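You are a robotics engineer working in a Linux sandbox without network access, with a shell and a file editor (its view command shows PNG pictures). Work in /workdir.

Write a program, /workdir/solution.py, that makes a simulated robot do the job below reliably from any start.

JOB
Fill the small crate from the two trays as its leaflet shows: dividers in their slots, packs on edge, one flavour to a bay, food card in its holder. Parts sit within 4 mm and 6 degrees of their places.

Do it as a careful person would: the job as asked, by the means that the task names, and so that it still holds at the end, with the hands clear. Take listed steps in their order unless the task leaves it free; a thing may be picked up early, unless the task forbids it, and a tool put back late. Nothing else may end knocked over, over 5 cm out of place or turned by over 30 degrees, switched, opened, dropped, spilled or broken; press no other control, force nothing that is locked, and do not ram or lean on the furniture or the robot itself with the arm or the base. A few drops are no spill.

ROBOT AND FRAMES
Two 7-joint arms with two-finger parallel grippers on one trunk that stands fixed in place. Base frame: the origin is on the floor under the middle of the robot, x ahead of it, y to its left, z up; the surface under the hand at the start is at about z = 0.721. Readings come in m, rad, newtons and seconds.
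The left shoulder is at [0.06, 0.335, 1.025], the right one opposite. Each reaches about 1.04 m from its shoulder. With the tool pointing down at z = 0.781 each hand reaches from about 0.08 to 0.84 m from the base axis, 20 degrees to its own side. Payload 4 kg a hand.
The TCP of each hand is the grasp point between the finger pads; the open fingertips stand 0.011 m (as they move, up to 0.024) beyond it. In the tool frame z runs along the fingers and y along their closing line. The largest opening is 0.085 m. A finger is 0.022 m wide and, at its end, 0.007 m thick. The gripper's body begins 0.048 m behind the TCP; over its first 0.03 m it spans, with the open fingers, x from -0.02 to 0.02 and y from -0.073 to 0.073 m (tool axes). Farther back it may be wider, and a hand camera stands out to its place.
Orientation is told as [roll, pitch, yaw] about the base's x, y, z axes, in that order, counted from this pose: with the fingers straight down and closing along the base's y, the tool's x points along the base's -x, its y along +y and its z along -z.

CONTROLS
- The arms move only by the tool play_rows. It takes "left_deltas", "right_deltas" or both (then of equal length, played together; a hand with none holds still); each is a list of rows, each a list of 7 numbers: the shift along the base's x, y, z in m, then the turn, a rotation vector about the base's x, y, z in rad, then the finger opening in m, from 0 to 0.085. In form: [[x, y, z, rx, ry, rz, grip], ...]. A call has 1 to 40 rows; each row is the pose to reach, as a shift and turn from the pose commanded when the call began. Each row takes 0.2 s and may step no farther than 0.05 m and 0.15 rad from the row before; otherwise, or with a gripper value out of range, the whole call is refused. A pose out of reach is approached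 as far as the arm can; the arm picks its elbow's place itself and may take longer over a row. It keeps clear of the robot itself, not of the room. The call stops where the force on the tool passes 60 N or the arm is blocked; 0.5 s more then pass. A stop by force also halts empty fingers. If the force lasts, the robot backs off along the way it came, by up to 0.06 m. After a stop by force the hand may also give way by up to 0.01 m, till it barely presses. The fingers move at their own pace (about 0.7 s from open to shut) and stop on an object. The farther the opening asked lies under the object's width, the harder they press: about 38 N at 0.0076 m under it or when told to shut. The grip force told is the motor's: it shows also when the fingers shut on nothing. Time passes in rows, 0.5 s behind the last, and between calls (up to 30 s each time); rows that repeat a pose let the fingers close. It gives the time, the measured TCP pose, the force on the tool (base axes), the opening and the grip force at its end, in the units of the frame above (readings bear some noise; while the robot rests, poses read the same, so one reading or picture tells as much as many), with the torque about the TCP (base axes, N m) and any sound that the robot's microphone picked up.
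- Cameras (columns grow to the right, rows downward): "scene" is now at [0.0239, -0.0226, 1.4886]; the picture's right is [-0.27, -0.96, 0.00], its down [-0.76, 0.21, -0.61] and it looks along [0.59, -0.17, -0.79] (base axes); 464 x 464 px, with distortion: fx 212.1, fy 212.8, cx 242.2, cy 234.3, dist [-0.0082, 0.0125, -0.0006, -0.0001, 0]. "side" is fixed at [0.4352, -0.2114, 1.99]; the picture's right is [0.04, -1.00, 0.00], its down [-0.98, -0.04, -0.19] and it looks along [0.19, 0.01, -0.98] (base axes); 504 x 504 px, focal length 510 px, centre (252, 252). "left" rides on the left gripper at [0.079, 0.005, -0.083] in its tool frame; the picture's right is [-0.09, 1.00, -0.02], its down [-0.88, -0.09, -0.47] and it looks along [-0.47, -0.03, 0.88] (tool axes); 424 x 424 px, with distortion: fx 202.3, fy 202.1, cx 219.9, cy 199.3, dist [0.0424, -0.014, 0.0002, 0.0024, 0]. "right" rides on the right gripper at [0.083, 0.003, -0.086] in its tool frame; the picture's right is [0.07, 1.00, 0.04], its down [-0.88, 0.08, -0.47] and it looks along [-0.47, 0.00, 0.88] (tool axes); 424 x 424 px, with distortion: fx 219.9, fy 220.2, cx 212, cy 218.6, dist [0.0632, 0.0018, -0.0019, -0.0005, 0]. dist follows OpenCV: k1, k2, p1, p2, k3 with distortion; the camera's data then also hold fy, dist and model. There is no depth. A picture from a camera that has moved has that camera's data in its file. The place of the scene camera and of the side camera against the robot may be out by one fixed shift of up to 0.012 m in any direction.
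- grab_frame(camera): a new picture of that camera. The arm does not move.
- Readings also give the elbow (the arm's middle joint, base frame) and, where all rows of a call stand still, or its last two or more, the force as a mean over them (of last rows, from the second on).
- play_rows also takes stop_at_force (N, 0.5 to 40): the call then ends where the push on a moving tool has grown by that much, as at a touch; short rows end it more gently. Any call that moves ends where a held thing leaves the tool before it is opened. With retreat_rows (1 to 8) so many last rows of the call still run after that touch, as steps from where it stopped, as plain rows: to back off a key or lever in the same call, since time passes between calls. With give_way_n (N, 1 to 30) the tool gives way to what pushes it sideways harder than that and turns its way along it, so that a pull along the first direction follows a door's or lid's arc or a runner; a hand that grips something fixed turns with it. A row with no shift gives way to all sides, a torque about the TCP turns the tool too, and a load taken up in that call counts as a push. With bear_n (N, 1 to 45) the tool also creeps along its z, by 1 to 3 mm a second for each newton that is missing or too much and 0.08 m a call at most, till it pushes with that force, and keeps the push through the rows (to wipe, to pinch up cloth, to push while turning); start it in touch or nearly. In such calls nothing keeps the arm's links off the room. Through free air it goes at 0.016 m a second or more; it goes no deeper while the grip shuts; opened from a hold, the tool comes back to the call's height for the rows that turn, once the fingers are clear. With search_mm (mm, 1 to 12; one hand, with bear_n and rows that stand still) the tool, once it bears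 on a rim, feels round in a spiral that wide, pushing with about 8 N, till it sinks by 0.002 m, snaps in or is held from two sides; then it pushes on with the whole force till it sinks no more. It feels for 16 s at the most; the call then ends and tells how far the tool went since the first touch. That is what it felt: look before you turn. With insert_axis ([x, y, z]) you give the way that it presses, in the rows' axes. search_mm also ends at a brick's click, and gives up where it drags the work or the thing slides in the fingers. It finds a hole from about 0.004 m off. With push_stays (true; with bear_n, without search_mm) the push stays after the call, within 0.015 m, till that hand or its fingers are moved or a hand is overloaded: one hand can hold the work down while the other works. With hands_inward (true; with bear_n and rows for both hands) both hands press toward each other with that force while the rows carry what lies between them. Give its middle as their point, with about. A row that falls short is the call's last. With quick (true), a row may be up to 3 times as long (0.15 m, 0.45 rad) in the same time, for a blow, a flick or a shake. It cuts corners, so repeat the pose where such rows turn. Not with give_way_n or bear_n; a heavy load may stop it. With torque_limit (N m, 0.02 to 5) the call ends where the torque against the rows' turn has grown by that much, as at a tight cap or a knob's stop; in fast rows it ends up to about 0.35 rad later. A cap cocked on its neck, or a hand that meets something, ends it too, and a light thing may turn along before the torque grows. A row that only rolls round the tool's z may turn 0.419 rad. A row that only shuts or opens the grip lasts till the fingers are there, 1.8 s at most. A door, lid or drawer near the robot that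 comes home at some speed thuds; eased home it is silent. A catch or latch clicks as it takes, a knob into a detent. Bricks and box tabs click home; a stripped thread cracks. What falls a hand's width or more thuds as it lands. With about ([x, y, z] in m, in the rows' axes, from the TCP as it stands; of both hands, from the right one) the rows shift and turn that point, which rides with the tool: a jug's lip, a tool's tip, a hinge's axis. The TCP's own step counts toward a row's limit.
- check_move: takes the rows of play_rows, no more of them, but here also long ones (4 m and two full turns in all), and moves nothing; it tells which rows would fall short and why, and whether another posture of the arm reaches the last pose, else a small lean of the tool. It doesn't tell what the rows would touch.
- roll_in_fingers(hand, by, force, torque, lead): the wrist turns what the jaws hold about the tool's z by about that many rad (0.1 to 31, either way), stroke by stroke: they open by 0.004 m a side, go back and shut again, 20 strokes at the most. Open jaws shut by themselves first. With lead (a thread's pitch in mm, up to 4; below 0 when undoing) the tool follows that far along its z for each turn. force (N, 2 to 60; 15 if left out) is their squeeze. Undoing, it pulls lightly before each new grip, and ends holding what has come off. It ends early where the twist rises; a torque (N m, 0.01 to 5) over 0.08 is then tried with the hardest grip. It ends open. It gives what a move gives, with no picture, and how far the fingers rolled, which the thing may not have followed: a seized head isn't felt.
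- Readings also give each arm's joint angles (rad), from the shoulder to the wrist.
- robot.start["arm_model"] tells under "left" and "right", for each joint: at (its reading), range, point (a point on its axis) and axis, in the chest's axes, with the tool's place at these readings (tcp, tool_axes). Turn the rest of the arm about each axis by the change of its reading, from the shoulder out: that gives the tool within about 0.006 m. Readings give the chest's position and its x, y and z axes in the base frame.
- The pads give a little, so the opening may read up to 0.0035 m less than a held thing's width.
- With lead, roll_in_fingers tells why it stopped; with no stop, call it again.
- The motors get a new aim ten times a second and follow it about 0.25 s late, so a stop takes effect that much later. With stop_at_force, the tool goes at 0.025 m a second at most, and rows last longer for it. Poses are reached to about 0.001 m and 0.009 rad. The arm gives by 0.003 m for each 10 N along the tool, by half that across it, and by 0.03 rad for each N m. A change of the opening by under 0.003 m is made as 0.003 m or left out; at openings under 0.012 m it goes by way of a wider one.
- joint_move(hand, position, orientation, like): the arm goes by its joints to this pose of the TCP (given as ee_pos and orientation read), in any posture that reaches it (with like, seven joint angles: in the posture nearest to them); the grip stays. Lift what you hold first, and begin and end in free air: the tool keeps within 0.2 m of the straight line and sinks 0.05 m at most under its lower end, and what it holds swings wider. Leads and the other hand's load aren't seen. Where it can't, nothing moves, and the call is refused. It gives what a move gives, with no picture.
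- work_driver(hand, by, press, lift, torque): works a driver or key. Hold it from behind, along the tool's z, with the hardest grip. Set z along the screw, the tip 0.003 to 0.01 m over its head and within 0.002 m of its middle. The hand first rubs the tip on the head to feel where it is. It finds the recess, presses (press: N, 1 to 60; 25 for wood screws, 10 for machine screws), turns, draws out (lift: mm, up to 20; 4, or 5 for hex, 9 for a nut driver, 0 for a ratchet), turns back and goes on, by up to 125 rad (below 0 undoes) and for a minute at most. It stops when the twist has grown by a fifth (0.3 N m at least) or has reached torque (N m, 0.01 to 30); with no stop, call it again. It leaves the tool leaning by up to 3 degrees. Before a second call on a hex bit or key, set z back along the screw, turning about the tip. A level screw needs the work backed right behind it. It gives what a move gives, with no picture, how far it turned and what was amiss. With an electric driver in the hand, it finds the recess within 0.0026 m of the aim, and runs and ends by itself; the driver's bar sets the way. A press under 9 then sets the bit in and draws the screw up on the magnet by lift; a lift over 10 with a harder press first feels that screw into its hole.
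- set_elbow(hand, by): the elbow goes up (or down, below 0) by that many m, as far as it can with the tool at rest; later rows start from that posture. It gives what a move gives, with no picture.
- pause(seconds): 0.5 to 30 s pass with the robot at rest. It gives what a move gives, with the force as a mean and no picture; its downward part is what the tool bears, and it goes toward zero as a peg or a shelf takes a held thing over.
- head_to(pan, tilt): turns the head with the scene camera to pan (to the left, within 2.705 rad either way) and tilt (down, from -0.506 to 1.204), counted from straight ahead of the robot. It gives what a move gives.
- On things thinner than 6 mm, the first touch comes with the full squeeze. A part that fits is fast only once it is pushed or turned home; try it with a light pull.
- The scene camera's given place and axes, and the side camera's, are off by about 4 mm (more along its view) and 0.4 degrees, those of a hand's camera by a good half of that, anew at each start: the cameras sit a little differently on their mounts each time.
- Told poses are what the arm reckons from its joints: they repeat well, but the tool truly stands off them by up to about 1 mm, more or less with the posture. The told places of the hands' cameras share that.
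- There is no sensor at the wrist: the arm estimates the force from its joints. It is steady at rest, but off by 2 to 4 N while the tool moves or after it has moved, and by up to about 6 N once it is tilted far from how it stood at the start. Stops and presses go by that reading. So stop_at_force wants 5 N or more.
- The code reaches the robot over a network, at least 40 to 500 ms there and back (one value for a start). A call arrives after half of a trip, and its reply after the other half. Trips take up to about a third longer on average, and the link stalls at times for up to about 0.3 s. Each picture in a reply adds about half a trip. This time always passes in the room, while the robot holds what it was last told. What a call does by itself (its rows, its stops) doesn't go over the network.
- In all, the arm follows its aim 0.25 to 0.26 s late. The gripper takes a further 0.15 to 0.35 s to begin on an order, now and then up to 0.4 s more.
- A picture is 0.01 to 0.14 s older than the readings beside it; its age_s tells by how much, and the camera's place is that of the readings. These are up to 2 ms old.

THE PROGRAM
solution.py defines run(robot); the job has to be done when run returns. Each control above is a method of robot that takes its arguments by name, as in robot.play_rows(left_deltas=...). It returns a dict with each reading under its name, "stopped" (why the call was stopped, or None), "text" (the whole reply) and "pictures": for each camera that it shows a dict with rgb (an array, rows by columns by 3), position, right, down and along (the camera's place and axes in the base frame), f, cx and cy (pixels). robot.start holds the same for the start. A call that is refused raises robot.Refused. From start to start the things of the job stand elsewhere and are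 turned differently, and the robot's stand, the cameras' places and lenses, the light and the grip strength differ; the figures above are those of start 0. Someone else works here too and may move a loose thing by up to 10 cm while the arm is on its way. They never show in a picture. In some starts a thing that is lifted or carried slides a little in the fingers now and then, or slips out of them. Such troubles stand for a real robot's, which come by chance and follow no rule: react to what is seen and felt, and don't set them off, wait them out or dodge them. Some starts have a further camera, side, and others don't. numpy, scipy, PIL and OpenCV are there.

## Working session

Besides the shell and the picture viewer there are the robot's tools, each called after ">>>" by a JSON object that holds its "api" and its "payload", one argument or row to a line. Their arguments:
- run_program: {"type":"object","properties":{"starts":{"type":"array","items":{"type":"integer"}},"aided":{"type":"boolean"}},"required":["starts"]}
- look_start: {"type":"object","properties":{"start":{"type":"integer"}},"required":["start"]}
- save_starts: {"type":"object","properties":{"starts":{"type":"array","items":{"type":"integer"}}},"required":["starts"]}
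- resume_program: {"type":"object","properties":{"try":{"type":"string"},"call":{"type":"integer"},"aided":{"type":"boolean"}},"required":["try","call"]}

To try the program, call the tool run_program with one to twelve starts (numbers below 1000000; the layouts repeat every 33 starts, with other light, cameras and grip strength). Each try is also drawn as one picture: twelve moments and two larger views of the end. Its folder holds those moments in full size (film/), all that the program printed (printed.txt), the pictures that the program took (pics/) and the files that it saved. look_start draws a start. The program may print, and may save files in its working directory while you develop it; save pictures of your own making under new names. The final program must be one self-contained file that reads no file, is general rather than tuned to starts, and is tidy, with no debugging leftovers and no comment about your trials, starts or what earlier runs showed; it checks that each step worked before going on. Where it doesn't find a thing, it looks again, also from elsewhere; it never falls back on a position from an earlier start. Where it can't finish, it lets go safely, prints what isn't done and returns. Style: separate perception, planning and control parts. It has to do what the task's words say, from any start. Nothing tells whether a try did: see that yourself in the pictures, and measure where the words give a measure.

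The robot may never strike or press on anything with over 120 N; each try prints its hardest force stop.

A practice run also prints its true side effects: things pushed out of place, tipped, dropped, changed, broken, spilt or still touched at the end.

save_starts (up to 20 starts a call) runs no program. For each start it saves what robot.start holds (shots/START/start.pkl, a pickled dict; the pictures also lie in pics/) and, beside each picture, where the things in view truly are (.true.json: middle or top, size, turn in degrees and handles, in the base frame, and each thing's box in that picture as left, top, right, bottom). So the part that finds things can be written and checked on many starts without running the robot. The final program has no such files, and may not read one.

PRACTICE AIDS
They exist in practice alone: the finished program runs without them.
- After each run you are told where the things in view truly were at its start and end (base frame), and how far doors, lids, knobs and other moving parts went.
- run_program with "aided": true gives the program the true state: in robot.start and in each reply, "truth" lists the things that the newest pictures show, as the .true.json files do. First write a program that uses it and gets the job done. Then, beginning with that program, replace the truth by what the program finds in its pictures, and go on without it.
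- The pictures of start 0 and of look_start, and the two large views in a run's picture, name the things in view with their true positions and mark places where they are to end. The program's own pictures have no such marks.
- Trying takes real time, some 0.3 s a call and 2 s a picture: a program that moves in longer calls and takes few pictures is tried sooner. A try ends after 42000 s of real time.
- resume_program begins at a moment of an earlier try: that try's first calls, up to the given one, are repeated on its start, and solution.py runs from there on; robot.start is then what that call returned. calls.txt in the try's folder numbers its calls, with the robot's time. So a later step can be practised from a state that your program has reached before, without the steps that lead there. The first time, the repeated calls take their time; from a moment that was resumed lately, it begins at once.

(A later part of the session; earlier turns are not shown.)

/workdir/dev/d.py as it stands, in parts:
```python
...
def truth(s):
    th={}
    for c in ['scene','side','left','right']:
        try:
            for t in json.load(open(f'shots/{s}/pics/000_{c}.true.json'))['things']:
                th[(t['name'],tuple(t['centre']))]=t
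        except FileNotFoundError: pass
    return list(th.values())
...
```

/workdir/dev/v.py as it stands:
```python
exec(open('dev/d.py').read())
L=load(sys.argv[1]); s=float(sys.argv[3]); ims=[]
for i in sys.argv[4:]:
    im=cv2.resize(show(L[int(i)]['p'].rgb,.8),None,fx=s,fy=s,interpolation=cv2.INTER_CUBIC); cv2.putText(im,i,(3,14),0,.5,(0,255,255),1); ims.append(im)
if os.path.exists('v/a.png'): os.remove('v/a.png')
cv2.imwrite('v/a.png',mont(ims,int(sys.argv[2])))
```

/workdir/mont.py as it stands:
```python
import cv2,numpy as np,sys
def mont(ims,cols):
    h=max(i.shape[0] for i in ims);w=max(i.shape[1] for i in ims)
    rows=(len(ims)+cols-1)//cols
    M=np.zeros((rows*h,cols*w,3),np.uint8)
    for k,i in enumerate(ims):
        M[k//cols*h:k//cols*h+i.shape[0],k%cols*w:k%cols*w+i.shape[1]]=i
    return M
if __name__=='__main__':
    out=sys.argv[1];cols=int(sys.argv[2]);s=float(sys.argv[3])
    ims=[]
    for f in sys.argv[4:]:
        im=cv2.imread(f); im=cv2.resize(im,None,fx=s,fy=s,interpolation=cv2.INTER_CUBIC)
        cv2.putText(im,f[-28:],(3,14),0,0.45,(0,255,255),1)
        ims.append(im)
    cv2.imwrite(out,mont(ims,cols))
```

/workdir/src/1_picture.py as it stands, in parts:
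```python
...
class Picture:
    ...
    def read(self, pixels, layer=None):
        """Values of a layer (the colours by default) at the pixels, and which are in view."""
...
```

>>> {"api": "run_program", "payload": {
  "starts": [4,7,0],
  "aided": true
}}

```text
start 4: the program ran to its end; ended at 761 s after 331 calls; force stops 0; side effects: none; picture: runs/011_start4/film.png
truly, at the start (base frame, m): small blue crate middle [0.603, 0.103, 0.766], turned -76.0 degrees; card divider middle [0.425, 0.169, 0.753], turned -76.0 degrees; card divider middle [0.479, -0.04, 0.753], turned 104.0 degrees; card divider middle [0.397, 0.162, 0.753], turned -76.0 degrees; card divider middle [0.45, -0.048, 0.753], turned 104.0 degrees; food card middle [0.395, 0.05, 0.757], turned 104.0 degrees; vanilla tray pack middle [0.32, 0.409, 0.764], turned -79.0 degrees; strawberry tray pack middle [0.36, 0.417, 0.764], turned -79.0 degrees; pandan tray pack middle [0.399, 0.425, 0.764], turned -79.0 degrees; chocolate tray pack middle [0.438, 0.432, 0.764], turned -79.0 degrees; strawberry tray pack middle [0.478, 0.44, 0.764], turned -79.0 degrees; orange tray pack middle [0.517, 0.447, 0.764], turned -79.0 degrees; vanilla tray pack middle [0.687, -0.221, 0.764], turned 110.0 degrees; pandan tray pack middle [0.574, -0.262, 0.764], turned -70.0 degrees; chocolate tray pack middle [0.649, -0.235, 0.764], turned 110.0 degrees; pandan tray pack middle [0.724, -0.208, 0.764], turned 110.0 degrees
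truly, at the end (base frame, m): small blue crate middle [0.604, 0.103, 0.766], turned -76.0 degrees; card divider middle [0.579, 0.217, 0.751], turned 14.0 degrees; card divider middle [0.618, 0.067, 0.751], turned -166.0 degrees; card divider middle [0.638, -0.009, 0.751], turned -166.0 degrees; card divider middle [0.598, 0.142, 0.751], turned -166.0 degrees; food card middle [0.495, 0.076, 0.803], turned 104.0 degrees; vanilla tray pack middle [0.601, 0.128, 0.764], turned 14.0 degrees; strawberry tray pack middle [0.564, 0.279, 0.764], turned -166.0 degrees; pandan tray pack middle [0.582, 0.203, 0.764], turned -166.0 degrees; chocolate tray pack middle [0.621, 0.051, 0.764], turned -166.0 degrees; strawberry tray pack middle [0.569, 0.255, 0.764], turned -165.0 degrees; orange tray pack middle [0.647, -0.048, 0.764], turned -165.0 degrees; vanilla tray pack middle [0.613, 0.081, 0.764], turned 14.0 degrees; pandan tray pack middle [0.588, 0.18, 0.764], turned -166.0 degrees; chocolate tray pack middle [0.634, 0.005, 0.764], turned 14.0 degrees; pandan tray pack middle [0.594, 0.156, 0.764], turned 14.0 degrees
crate not seen

start 7: the program ran to its end; ended at 637 s after 271 calls; force stops 0; side effects: none; picture: runs/011_start7/film.png
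truly, at the start (base frame, m): small blue crate middle [0.658, 0.058, 0.77], turned -86.0 degrees; card divider middle [0.492, 0.154, 0.757], turned -85.0 degrees; card divider middle [0.512, -0.062, 0.757], turned 95.0 degrees; card divider middle [0.464, 0.151, 0.757], turned -85.0 degrees; card divider middle [0.483, -0.064, 0.757], turned 95.0 degrees; food card middle [0.445, 0.041, 0.761], turned 95.0 degrees; vanilla tray pack middle [0.436, 0.389, 0.768], turned -86.0 degrees; strawberry tray pack middle [0.476, 0.392, 0.768], turned -86.0 degrees; pandan tray pack middle [0.516, 0.394, 0.768], turned -86.0 degrees; chocolate tray pack middle [0.556, 0.397, 0.768], turned -86.0 degrees; strawberry tray pack middle [0.595, 0.4, 0.768], turned -86.0 degrees; orange tray pack middle [0.635, 0.402, 0.768], turned -86.0 degrees; vanilla tray pack middle [0.715, 0.408, 0.768], turned 94.0 degrees; pandan tray pack middle [0.594, -0.285, 0.768], turned 94.0 degrees; chocolate tray pack middle [0.675, 0.405, 0.768], turned -86.0 degrees; pandan tray pack middle [0.474, -0.292, 0.768], turned 94.0 degrees
truly, at the end (base frame, m): small blue crate middle [0.658, 0.058, 0.77], turned -86.0 degrees; card divider middle [0.66, 0.097, 0.755], turned -176.0 degrees; card divider middle [0.67, -0.058, 0.755], turned 4.0 degrees; card divider middle [0.655, 0.175, 0.755], turned -176.0 degrees; card divider middle [0.665, 0.02, 0.755], turned 4.0 degrees; food card middle [0.444, 0.041, 0.761], turned 95.0 degrees; vanilla tray pack middle [0.661, 0.082, 0.768], turned -176.0 degrees; strawberry tray pack middle [0.651, 0.238, 0.768], turned -176.0 degrees; pandan tray pack middle [0.655, 0.16, 0.768], turned -176.0 degrees; chocolate tray pack middle [0.666, 0.004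, 0.768], turned -176.0 degrees; strawberry tray pack middle [0.651, 0.214, 0.768], turned -176.0 degrees; orange tray pack middle [0.635, 0.402, 0.768], turned -86.0 degrees; vanilla tray pack middle [0.662, 0.059, 0.768], turned 4.0 degrees; pandan tray pack middle [0.658, 0.112, 0.768], turned 4.0 degrees; chocolate tray pack middle [0.675, 0.405, 0.768], turned -86.0 degrees; pandan tray pack middle [0.657, 0.136, 0.768], turned 4.0 degrees
Not done: lifting: stopped in row 5 (left hand): the held thing left the tool; the commanded pose is now the measured one

start 0: the program ran to its end; ended at 263 s after 121 calls; force stops 0; side effects: order strawberry is still touched; picture: runs/011_start0/film.png
truly, at the start (base frame, m): small blue crate middle [0.759, -0.24, 0.771], turned -101.0 degrees; card divider middle [0.626, -0.105, 0.758], turned -101.0 degrees; card divider middle [0.585, -0.317, 0.758], turned 79.0 degrees; card divider middle [0.597, -0.099, 0.758], turned -101.0 degrees; card divider middle [0.556, -0.311, 0.758], turned 79.0 degrees; food card middle [0.545, -0.179, 0.762], turned 78.0 degrees; vanilla tray pack middle [0.638, 0.179, 0.769], turned -107.0 degrees; strawberry tray pack middle [0.676, 0.168, 0.769], turned -107.0 degrees; pandan tray pack middle [0.715, 0.156, 0.769], turned -107.0 degrees; chocolate tray pack middle [0.753, 0.144, 0.769], turned -107.0 degrees; strawberry tray pack middle [0.791, 0.132, 0.769], turned -107.0 degrees; orange tray pack middle [0.829, 0.121, 0.769], turned -107.0 degrees; vanilla tray pack middle [0.726, -0.583, 0.769], turned -102.0 degrees; pandan tray pack middle [0.686, -0.575, 0.769], turned -102.0 degrees; chocolate tray pack middle [0.868, 0.11, 0.769], turned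 73.0 degrees; pandan tray pack middle [0.53, -0.542, 0.769], turned 79.0 degrees
truly, at the end (base frame, m): small blue crate middle [0.76, -0.24, 0.771], turned -101.0 degrees; card divider middle [0.742, -0.356, 0.756], turned 169.0 degrees; card divider middle [0.772, -0.203, 0.756], turned -11.0 degrees; card divider middle [0.757, -0.279, 0.756], turned 169.0 degrees; card divider middle [0.786, -0.127, 0.756], turned -11.0 degrees; food card middle [0.544, -0.179, 0.762], turned 78.0 degrees; vanilla tray pack middle [0.638, 0.179, 0.769], turned -107.0 degrees; strawberry tray pack middle [0.676, 0.168, 0.769], turned -107.0 degrees; pandan tray pack middle [0.715, 0.156, 0.769], turned -107.0 degrees; chocolate tray pack middle [0.753, 0.144, 0.769], turned -107.0 degrees; strawberry tray pack middle [0.791, 0.132, 0.769], turned -107.0 degrees; orange tray pack middle [0.829, 0.121, 0.769], turned -107.0 degrees; vanilla tray pack middle [0.726, -0.583, 0.769], turned -102.0 degrees; pandan tray pack middle [0.686, -0.575, 0.769], turned -102.0 degrees; chocolate tray pack middle [0.868, 0.11, 0.769], turned 73.0 degrees; pandan tray pack middle [0.53, -0.542, 0.769], turned 79.0 degrees
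Not done: lowering: stopped in row 8 (right hand): the force on the tool changed by as much as was asked; the commanded pose now lies on the row's line, as far along as the tool got
```

```bash
cd /workdir; sed -n '22,400p' runs/011_start4/notes.txt | grep -v "crate #.* True" | sed 's/|0.0 0.0 -0.0//; s/ 0.0 -0.0 t0//; s/\[ *-\?0\. *-\?0\. *-\?0\. *-\?0\.\]/./g; s/-0\.0/0/g; s/0\.0/0/g'| cut -c1-150; echo; tail -n 5 runs/011_start7/notes.txt | cut -c1-250; tail -n 7 runs/011_start0/notes.txt | cut -c1-250
```

```text
T call 49 t 111.4 divider left lean 10 [180.   0.   0.   0.] . [-161.  107.] > [  0. 117.]
  locate #22 0 0 0 TRUE card 0.5 -0.5 0.8|-0.4
  held #23 -1.2 0 0|0 0 0 w 4.1 f 25 TRUE card 0.5 -0.6 0.3|-0.5 -0.1 -0.1 t0
  held #24 -1.5 0 0|0 0 0 w 4.1 f 25 TRUE card 0.5 0.1 0.8|-0.5 0.1 -0.1 t0
  held #25 -1.2 0 0|0 0 0 w 4.1 f 26 TRUE card 0.7 -0.7 0.7|-0.5 0.1 -0.1 t0
  locate #26 0 0 0 TRUE card 0.7 -0.9 0.8|-0.5
T call 65 t 145.3 divider left lean 10 [180.   0.   0.   0.] . [-190. -108.] > [-0. 39.]
  locate #27 0 0 0 TRUE card -0.4 0.3 0.8|0.6
  held #28 -1.2 0 0|0 0 0 w 4.1 f 25 TRUE card 0.7 -0.4 0.6|-0.2 0 -0.1 t0
  crate #29 False 0.1 0 0|0 0 0 85 0
  held #29 -0.7 0 0|0 0 0 w 4.1 f 25 TRUE card 0 -0.6 0.8|-0.4 0.2 -0.1 t0
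  held #30 -1.0 0 0|0 0 0 w 4.1 f 26 TRUE card 0.1 -0.2 1.0|-0.4 0.1 0 t0
  crate #31 False 0.1 0 0 69 0
  locate #31 0 0 0|-0.6 0 0 TRUE card 0 0.3 0.8|0.1
T call 81 t 180.5 divider left lean 10 [180.   0.   0.   0.] . [-162. -108.] > [ -0. -39.]
  locate #32 0 0 0 TRUE card 0.9 0.2 0.8|0.6
  held #33 -1.5 0 0|0 0 0 w 4.1 f 25 TRUE card -0.3 0 0.5|-0.4 -0.1 0.1 t0
  crate #34 False 0 0 0 78 0
  held #34 -1.5 0 0|0 0 0 w 4.1 f 25 TRUE card 0.3 -0.8 0.9|-0.4 0.1 0 t0
  held #35 -2.0 0 0|0 0 0 w 4.1 f 25 TRUE card 0.1 -0.2 0.7|-0.4 0 0 t0
  crate #36 False 0.1 0 0|0 0 0 68 0
  locate #36 0 0 0|-0.6 0 0 TRUE card -0.4 0 0.9|0.2
T call 98 t 221.3 divider right lean 10 . . [-190.  107.] > [  -0. -117.]
  locate #37 0 0.5 0 TRUE card 0 0.1 0.8|0.6
  held #38 0 0 0|0 0 0 w 4.1 f 25 TRUE card 0.5 0.4 0.7|-0.5 0 0.1 t0
  held #39 0.2 0 0|0 0 0 w 4.1 f 25 TRUE card 0.6 0.3 1.0|-0.3 0 0.2 t0
  held #40 0.3 0 0|0 0 0 w 4.1 f 25 TRUE card 1.1 -0.1 0.8|-0.4 0 0.1 t0
  locate #41 0 -0.5 0 TRUE card 1.2 0.5 0.9|-0.4
T call 115 t 263.0 strawberry left lean 0 . . [-163.  365.] > [ -0. 180.]
  locate #42 0.5 0.4 0|-0.3 0 0 TRUE stra -0.1 -0.7 0.8|0.1
  crate #43 False 0.2 0 0|0 0 0 53 0
  held #43 0.3 0.5 -0.4|-0.1 0 0.5 w 20 f 10 TRUE stra 0.5 -0.2 0.5|0.4 -0.2 -0.5 t0
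  held #44 -0.1 0.2 -0.1|-0.1 0 0.5 w 20 f 9 TRUE stra 0.3 0 0.3|-0.2 -0.2 -0.5 t0
  locate #45 0.9 -0.8 0|-0.2 0 0 TRUE stra 0.6 0.3 0.9|-0.3
T call 128 t 290.1 strawberry left lean 0 . . [-42. 357.] > [ -0. 156.]
  locate #46 0.3 0.2 0|-0.1 0 0 TRUE stra 0.1 -1.0 0.8|0.1
  held #47 -0.5 0.3 0|0 0 0.6 w 20 f 10 TRUE stra 0.5 -1.2 0.2|0.4 0 -0.6 t1
  held #48 -0.4 0.5 -0.1|-0.1 0 0.7 w 20 f 10 TRUE stra 0.5 -1.3 0.2|0.4 0 -0.7 t1
  locate #49 0 -0.5 0|0.2 0 0 TRUE stra 0.2 -0.3 0.9|0.4
T call 141 t 318.3 strawberry left lean 0 . . [ 77. 349.] > [ -0. 132.]
  locate #50 0.3 0.1 0|0.1 0 0
  held #51 -0.1 -0.1 0.1|0 0 0.6 w 20 f 8
  held #52 -0.9 -0.2 0.5|0 0 0.8 w 20 f 8
  locate #53 0.1 -0.6 0
T call 154 t 346.6 pandan left lean 0 . . [-122.  362.] > [  0. 102.]
  locate #54 0.3 0.1 0|0 0 0 TRUE pand 0.4 -0.5 0.8|0.2
  held #55 -0.1 0.4 0.1|-0.1 0 0.5 w 20 f 9 TRUE pand 0.6 -0.7 1.2|0.4 -0.1 -0.5 t0
  held #56 -0.7 0.1 -0.4|-0.1 0 0.2 w 20 f 9 TRUE pand 0.6 -0.4 1.7|0.4 -0.2 -0.2 t0
  locate #57 0 -0.4 0|-0.3 0 0 TRUE pand -0.3 -0.2 0.9|-0.1
T call 168 t 379.5 pandan right lean 10 . . [-125. -347.] > [-0. 78.]
  locate #58 0.4 -0.2 0|0.3 0 0 TRUE pand -0.2 -0.6 0.8|0.4
  held #59 -1.2 -0.3 1.3|0 0 -0.4 w 19.7 f 9 TRUE pand 1.3 0.8 -6.5|-0.5 0 0.4 t0
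  held #60 -1.4 -0.2 0.9|0.2 0 -0.5 w 19.7 f 8 TRUE pand 1.0 0 -5.6|-0.7 0 0.5 t0
  locate #61 -0.3 -0.2 0|0.1 0 0 TRUE pand 0.2 0.6 0.9|-0.5
T call 181 t 407.6 pandan right lean 10 . . [  35. -332.] > [ 0. 54.]
  locate #62 0.4 0 0|0.2 0 0 TRUE pand 0.3 0.7 0.8|-0.1
  held #63 -0.8 -1.0 -1.0 w 20 f 9 TRUE pand -0.2 1.0 1.6|-0.4 0 0.1 t0
  held #64 -0.9 -1.0 -0.8|-0.1 0 -0.1 w 20 f 9 TRUE pand 0.4 1.2 2.0|-0.5 0 0.2 t0
  locate #65 -0.6 -0.2 0|-0.3 0 0 TRUE pand 0.3 0.3 0.9|-0.1
T call 195 t 443.2 vanilla left lean 15 [180.   0.   0.   0.] . [-202.  367.] > [ 0. 24.]
  locate #66 -0.1 -0.1 0|0 0 0 TRUE vani -0.2 0.1 0.8|0.1
  held #67 -1.2 0.1 0.1|-0.5 0 -0.2 w 19.7 f 7 TRUE vani 0.4 -0.1 0.2|0 -0.2 0.1 t0
  held #68 -1.2 0 -0.2|-0.5 0 0.2 w 19.7 f 6 TRUE vani 0.5 -0.1 0.9|0.1 -0.2 -0.2 t0
  crate #69 False -0.2 0 0 122 0
  locate #69 -0.3 0.4 0|0 0 0 TRUE vani -0.5 -0.1 0.9|-0.4
T call 209 t 476.1 vanilla right lean 5 . . [ -84. -343.] > [0. 0.]
  locate #70 0.3 0.1 0|-0.1 0 0
  held #71 -0.2 -0.3 -1.1|0 0 -0.2 w 20 f 8
  held #72 0.2 -0.4 -1.2|0 0 -0.2 w 20 f 8
  locate #73 0 -0.2 0|-0.3 0 0
T call 222 t 504.5 vanilla right lean 0 . . [  -4. -335.] > [  0. -24.]
  locate #74 0.1 0.4 0|-0.3 0 0 TRUE vani 0.1 -0.2 0.8|0.5
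  held #75 -0.6 -0.4 0.4|-0.6 0 -4.9 w 20 f 9 TRUE vani 0.7 0.2 -3.0|0.9 0 4.9 t0
  held #76 -0.6 0.1 0.6|-1.0 0 -1.8 w 20 f 9 TRUE vani 0 0.4 -3.1|0.8 0.1 1.8 t0
  locate #77 -0.4 -0.5 0|-0.2 0 0 TRUE vani -0.1 1.1 1.0|-0.1
T call 236 t 540.1 chocolate left lean 0 . . [-83. 360.] > [ -0. -54.]
  locate #78 0.4 0.2 0|-0.1 0 0 TRUE choc -0.1 0 0.8|0.1
  held #79 0.1 0.1 0|0 0 0.3 w 21.2 f 18 TRUE choc 0.2 -0.7 0.4|-0.4 0.2 -0.3 t1
  held #80 0.1 0.1 0|0 0 0.3 w 21.2 f 17 TRUE choc -0.3 -1.1 0.8|-0.5 0.2 -0.3 t1
  locate #81 -0.2 -1.5 0|0 0 0 TRUE choc -0.6 0 1.0|-0.4
T call 250 t 573.3 chocolate right lean 0 . . [-204. -356.] > [  0. -78.]
  locate #82 0.3 0.2 0|-0.2 0 0
  held #83 -0.7 -0.1 0.1|0.1 0 0.6 w 21.2 f 17
  held #84 -0.5 -0.5 -1.0|0 0 0.2 w 21.2 f 18
  locate #85 0.1 -1.6 0|0.4 0 0
T call 263 t 601.8 chocolate right lean 0 . . [ -44. -338.] > [   0. -102.]
  locate #86 0 0.4 0|-0.3 0 0 TRUE choc 0.2 0.3 0.8|0.1
  held #87 -0.6 -0.4 -3.7|0 0 0.1 w 21.2 f 17 TRUE choc 0.8 1.2 1.7|0.5 0 -0.4 t0
  held #88 -5.4 0.1 -4.7|1.0 0 -1.4 w 21.2 f 18 TRUE choc 5.2 -0.2 2.2|-0.6 0 1.3 t0
  locate #89 0.2 -0.6 0 TRUE choc 0.4 0.2 1.0|-0.4
T call 276 t 630.8 orange right lean 0 . . [-163. -352.] > [   0. -132.]
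  locate #90 0 0 0|0 0 0
  held #91 -0.5 -0.6 0.1|-0.1 0 0.9 w 20 f 10
  held #92 -0.7 -0.4 0|0 0 1.0 w 20 f 10
  locate #93 0.1 -0.1 0|0.2 0 0
T call 290 t 667.0 orange left lean 5 . . [ -3. 355.] > [  -0. -156.]
  locate #94 0.2 0.3 0|-0.2 0 0 TRUE oran -0.5 -0.6 0.8|0.1
  held #95 -0.4 -0.1 0|0 0 0.7 w 20 f 9 TRUE oran 0 -0.2 1.1|-0.5 -0.1 -0.8 t0
  held #96 0.2 -0.3 -0.5|0 0 0.8 w 20 f 9 TRUE oran 0.5 -0.6 0.6|0.5 -0.1 -0.8 t0
  locate #97 0.1 -1.1 0|0.3 0 0 TRUE oran -0.2 0 0.9|0.3
T call 303 t 695.2 orange left lean 10 . . [ 37. 353.] > [  -0. -180.]
  locate #98 0 0 0
  held #99 0 -0.3 -0.5|0 0 0.4 w 20 f 11
  held #100 0.1 -0.3 -0.5|0.1 0 0.4 w 20 f 10
  locate #101 0.6 -0.7 0|0.3 0 0
T call 317 t 729.8 food card right lean 20 . . [-218.   -0.] > [-116.   -0.]
  locate #102 0 2.0 0 TRUE food 0.7 -0.3 0.8|0.6
  held #103 -0.5 0 0|0 0 0 w 2.3 f 24 TRUE food 0.7 -0.2 1.4|-0.2 0.2 -0.2 t1
  held #104 -0.2 0 0|0 0 0 w 2.3 f 23 TRUE food 0.6 0 1.0|-0.3 0.2 -0.2 t0
  locate #105 0 0 0 TRUE food 1.5 -0.6 0.9|-0.3
end t 760.6 cpu 33.771795001

  locate #85 -0.9 0.0 0.0|0.5 0.0 -0.0
T call 266 t 624.2 chocolate left lean 5 [ 0. -0. -0. -0.] [ 0. -0. -0. -0.] [ 36. 346.] > [  -0. -102.]
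  locate #86 0.2 0.3 0.0|-0.2 0.0 -0.0 TRUE choc 0.1 -0.4 0.7|0.1 0.0 -0.0 t0
  ! 271 left t 636.4 stopped in row 5 (left hand): the held thing left the tool; the commanded pose is now the measured one ['stopped in row 5 (left hand): the held thing left the tool; the commanded pose is now the measured one'] [-0.4, -2.7, -0.9]
end t 636.4 cpu 30.183740137
  locate #41 0.0 -0.5 0.0|0.0 0.0 -0.0 TRUE card 0.3 0.2 -0.2|-0.0 0.0 -0.0 t0
T call 112 t 241.0 strawberry right lean 20 [ 0. -0. -0. -0.] [0. 0. 0. 0.] [ -92. -342.] > [  0. 180.]
  locate #42 0.2 0.5 0.0|-0.2 0.0 -0.0
  crate #43 True -0.3 3.6 -0.0|-0.1 0.0 -0.0 65 18
  held #43 0.4 -0.4 -0.6|-0.0 0.0 0.0 w 20.4 f 8
  ! 121 right t 262.6 stopped in row 8 (right hand): the force on the tool changed by as much as was asked; the commanded pose now lies on the row's line, as far along as the tool got [] [-0.5, -0.2, -0.4]
end t 262.6 cpu 16.580796151
```

View /workdir/runs/011_start4/film.png

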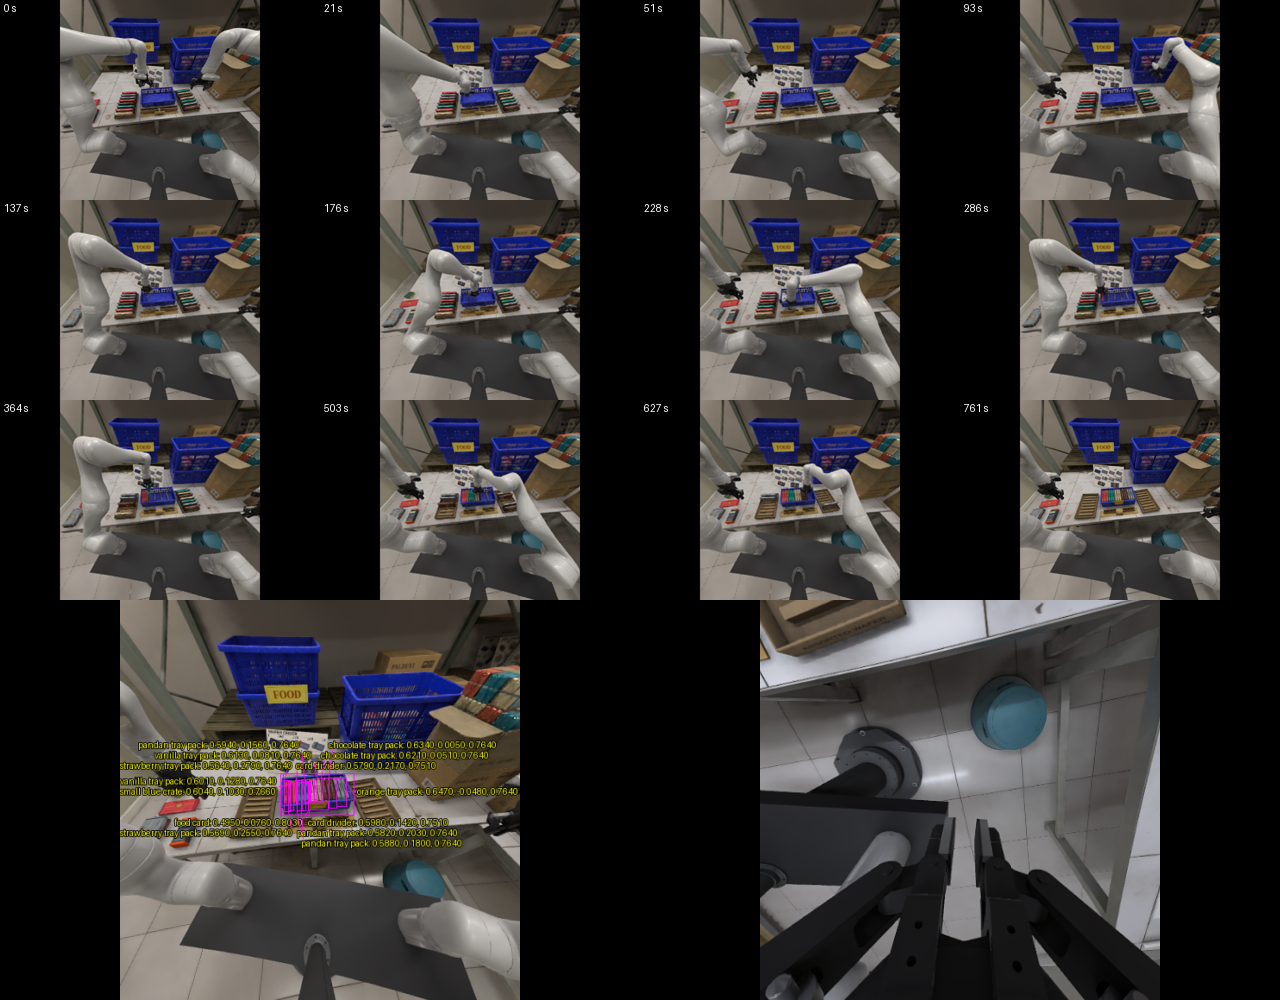

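```bash
cd /workdir && python - <<'E'
exec(open('dev/d.py').read())
from collections import Counter
print(Counter((t['name'],str(t['size'])) for s in range(33) for t in truth(s)))
E
grep -h "held" runs/011_start7/notes.txt | awk '{printf "%s %s %s %s/%s %s; ", $2,$5,$9,$11,$13,$16}' | cut -c1-1500; python dev/v.py 011_start0 3 1.3 41 43 42
```

```text
Counter({('card divider', '[0.197, 0.004, 0.062]'): 132, ('pandan tray pack', '[0.186, 0.021, 0.088]'): 99, ('vanilla tray pack', '[0.186, 0.021, 0.088]'): 66, ('strawberry tray pack', '[0.186, 0.021, 0.088]'): 66, ('chocolate tray pack', '[0.186, 0.021, 0.088]'): 66, ('small blue crate', '[0.412, 0.234, 0.1]'): 33, ('food card', '[0.11, 0.002, 0.07]'): 33, ('orange tray pack', '[0.186, 0.021, 0.088]'): 33})
#23 -0.0|-0.0 4.1 22/card 0.7|0.1; #24 0.0|-0.0 4.1 22/card 0.8|0.3; #25 -0.0|-0.0 4.1 22/card 0.4|0.3; #28 -0.0|0.0 4.1 22/card 0.1|-0.2; #29 -0.0|0.0 4.1 22/card 0.5|0.2; #30 -0.0|0.0 4.1 23/card 1.0|0.2; #33 -0.0|0.0 4.1 22/card 0.8|-0.0; #34 0.0|0.0 4.1 22/card 1.0|-0.0; #35 0.0|0.0 4.1 22/card 0.6|-0.0; #38 0.0|0.0 4.1 23/card 0.2|-0.2; #39 0.0|0.0 4.1 22/card 0.1|-0.1; #40 -0.0|0.0 4.1 22/card 0.8|-0.1; #43 0.1|0.1 20.4 5/stra 0.2|-0.3; #44 0.1|0.1 20.4 6/stra 0.4|0.0; #47 -0.9|0.1 20.4 7/stra 1.2|-0.2; #48 -1.0|0.1 20.4 7/stra 0.7|-0.2; #51 -0.0|0.4 20.4 6/ ; #52 0.5|0.1 20.4 6/ ; #55 0.1|0.1 20.4 7/pand 0.6|-0.5; #56 -0.1|0.0 20.4 7/pand 0.6|-0.0; #59 -1.4|0.0 20.4 7/pand 1.5|-0.1; #60 -0.5|-0.1 20.4 7/pand 1.0|-0.1; #63 -1.1|0.1 20.4 7/pand 2.2|-0.3; #64 0.4|-0.1 20.4 7/pand -0.2|-0.2; #67 -0.1|0.2 20.4 7/vani 0.7|-0.3; #68 0.2|0.1 20.4 7/vani 1.3|-0.3; #71 0.4|0.1 20.4 7/vani 0.8|-0.4; #72 0.5|0.1 20.4 7/vani 0.5|0.1; #75 -0.2|0.0 20.4 8/ ; #76 0.4|0.0 20.4 7/ ; #79 0.1|0.1 21.1 18/choc 0.5|-0.1; #80 0.1|0.1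 21.1 18/choc 1.1|-0.0; #83 -0.5|-0.0 21.1 17/ ; #84 0.7|-0.0 21.1 18/ ; 271 636.4 5 hand):/held the; 
```

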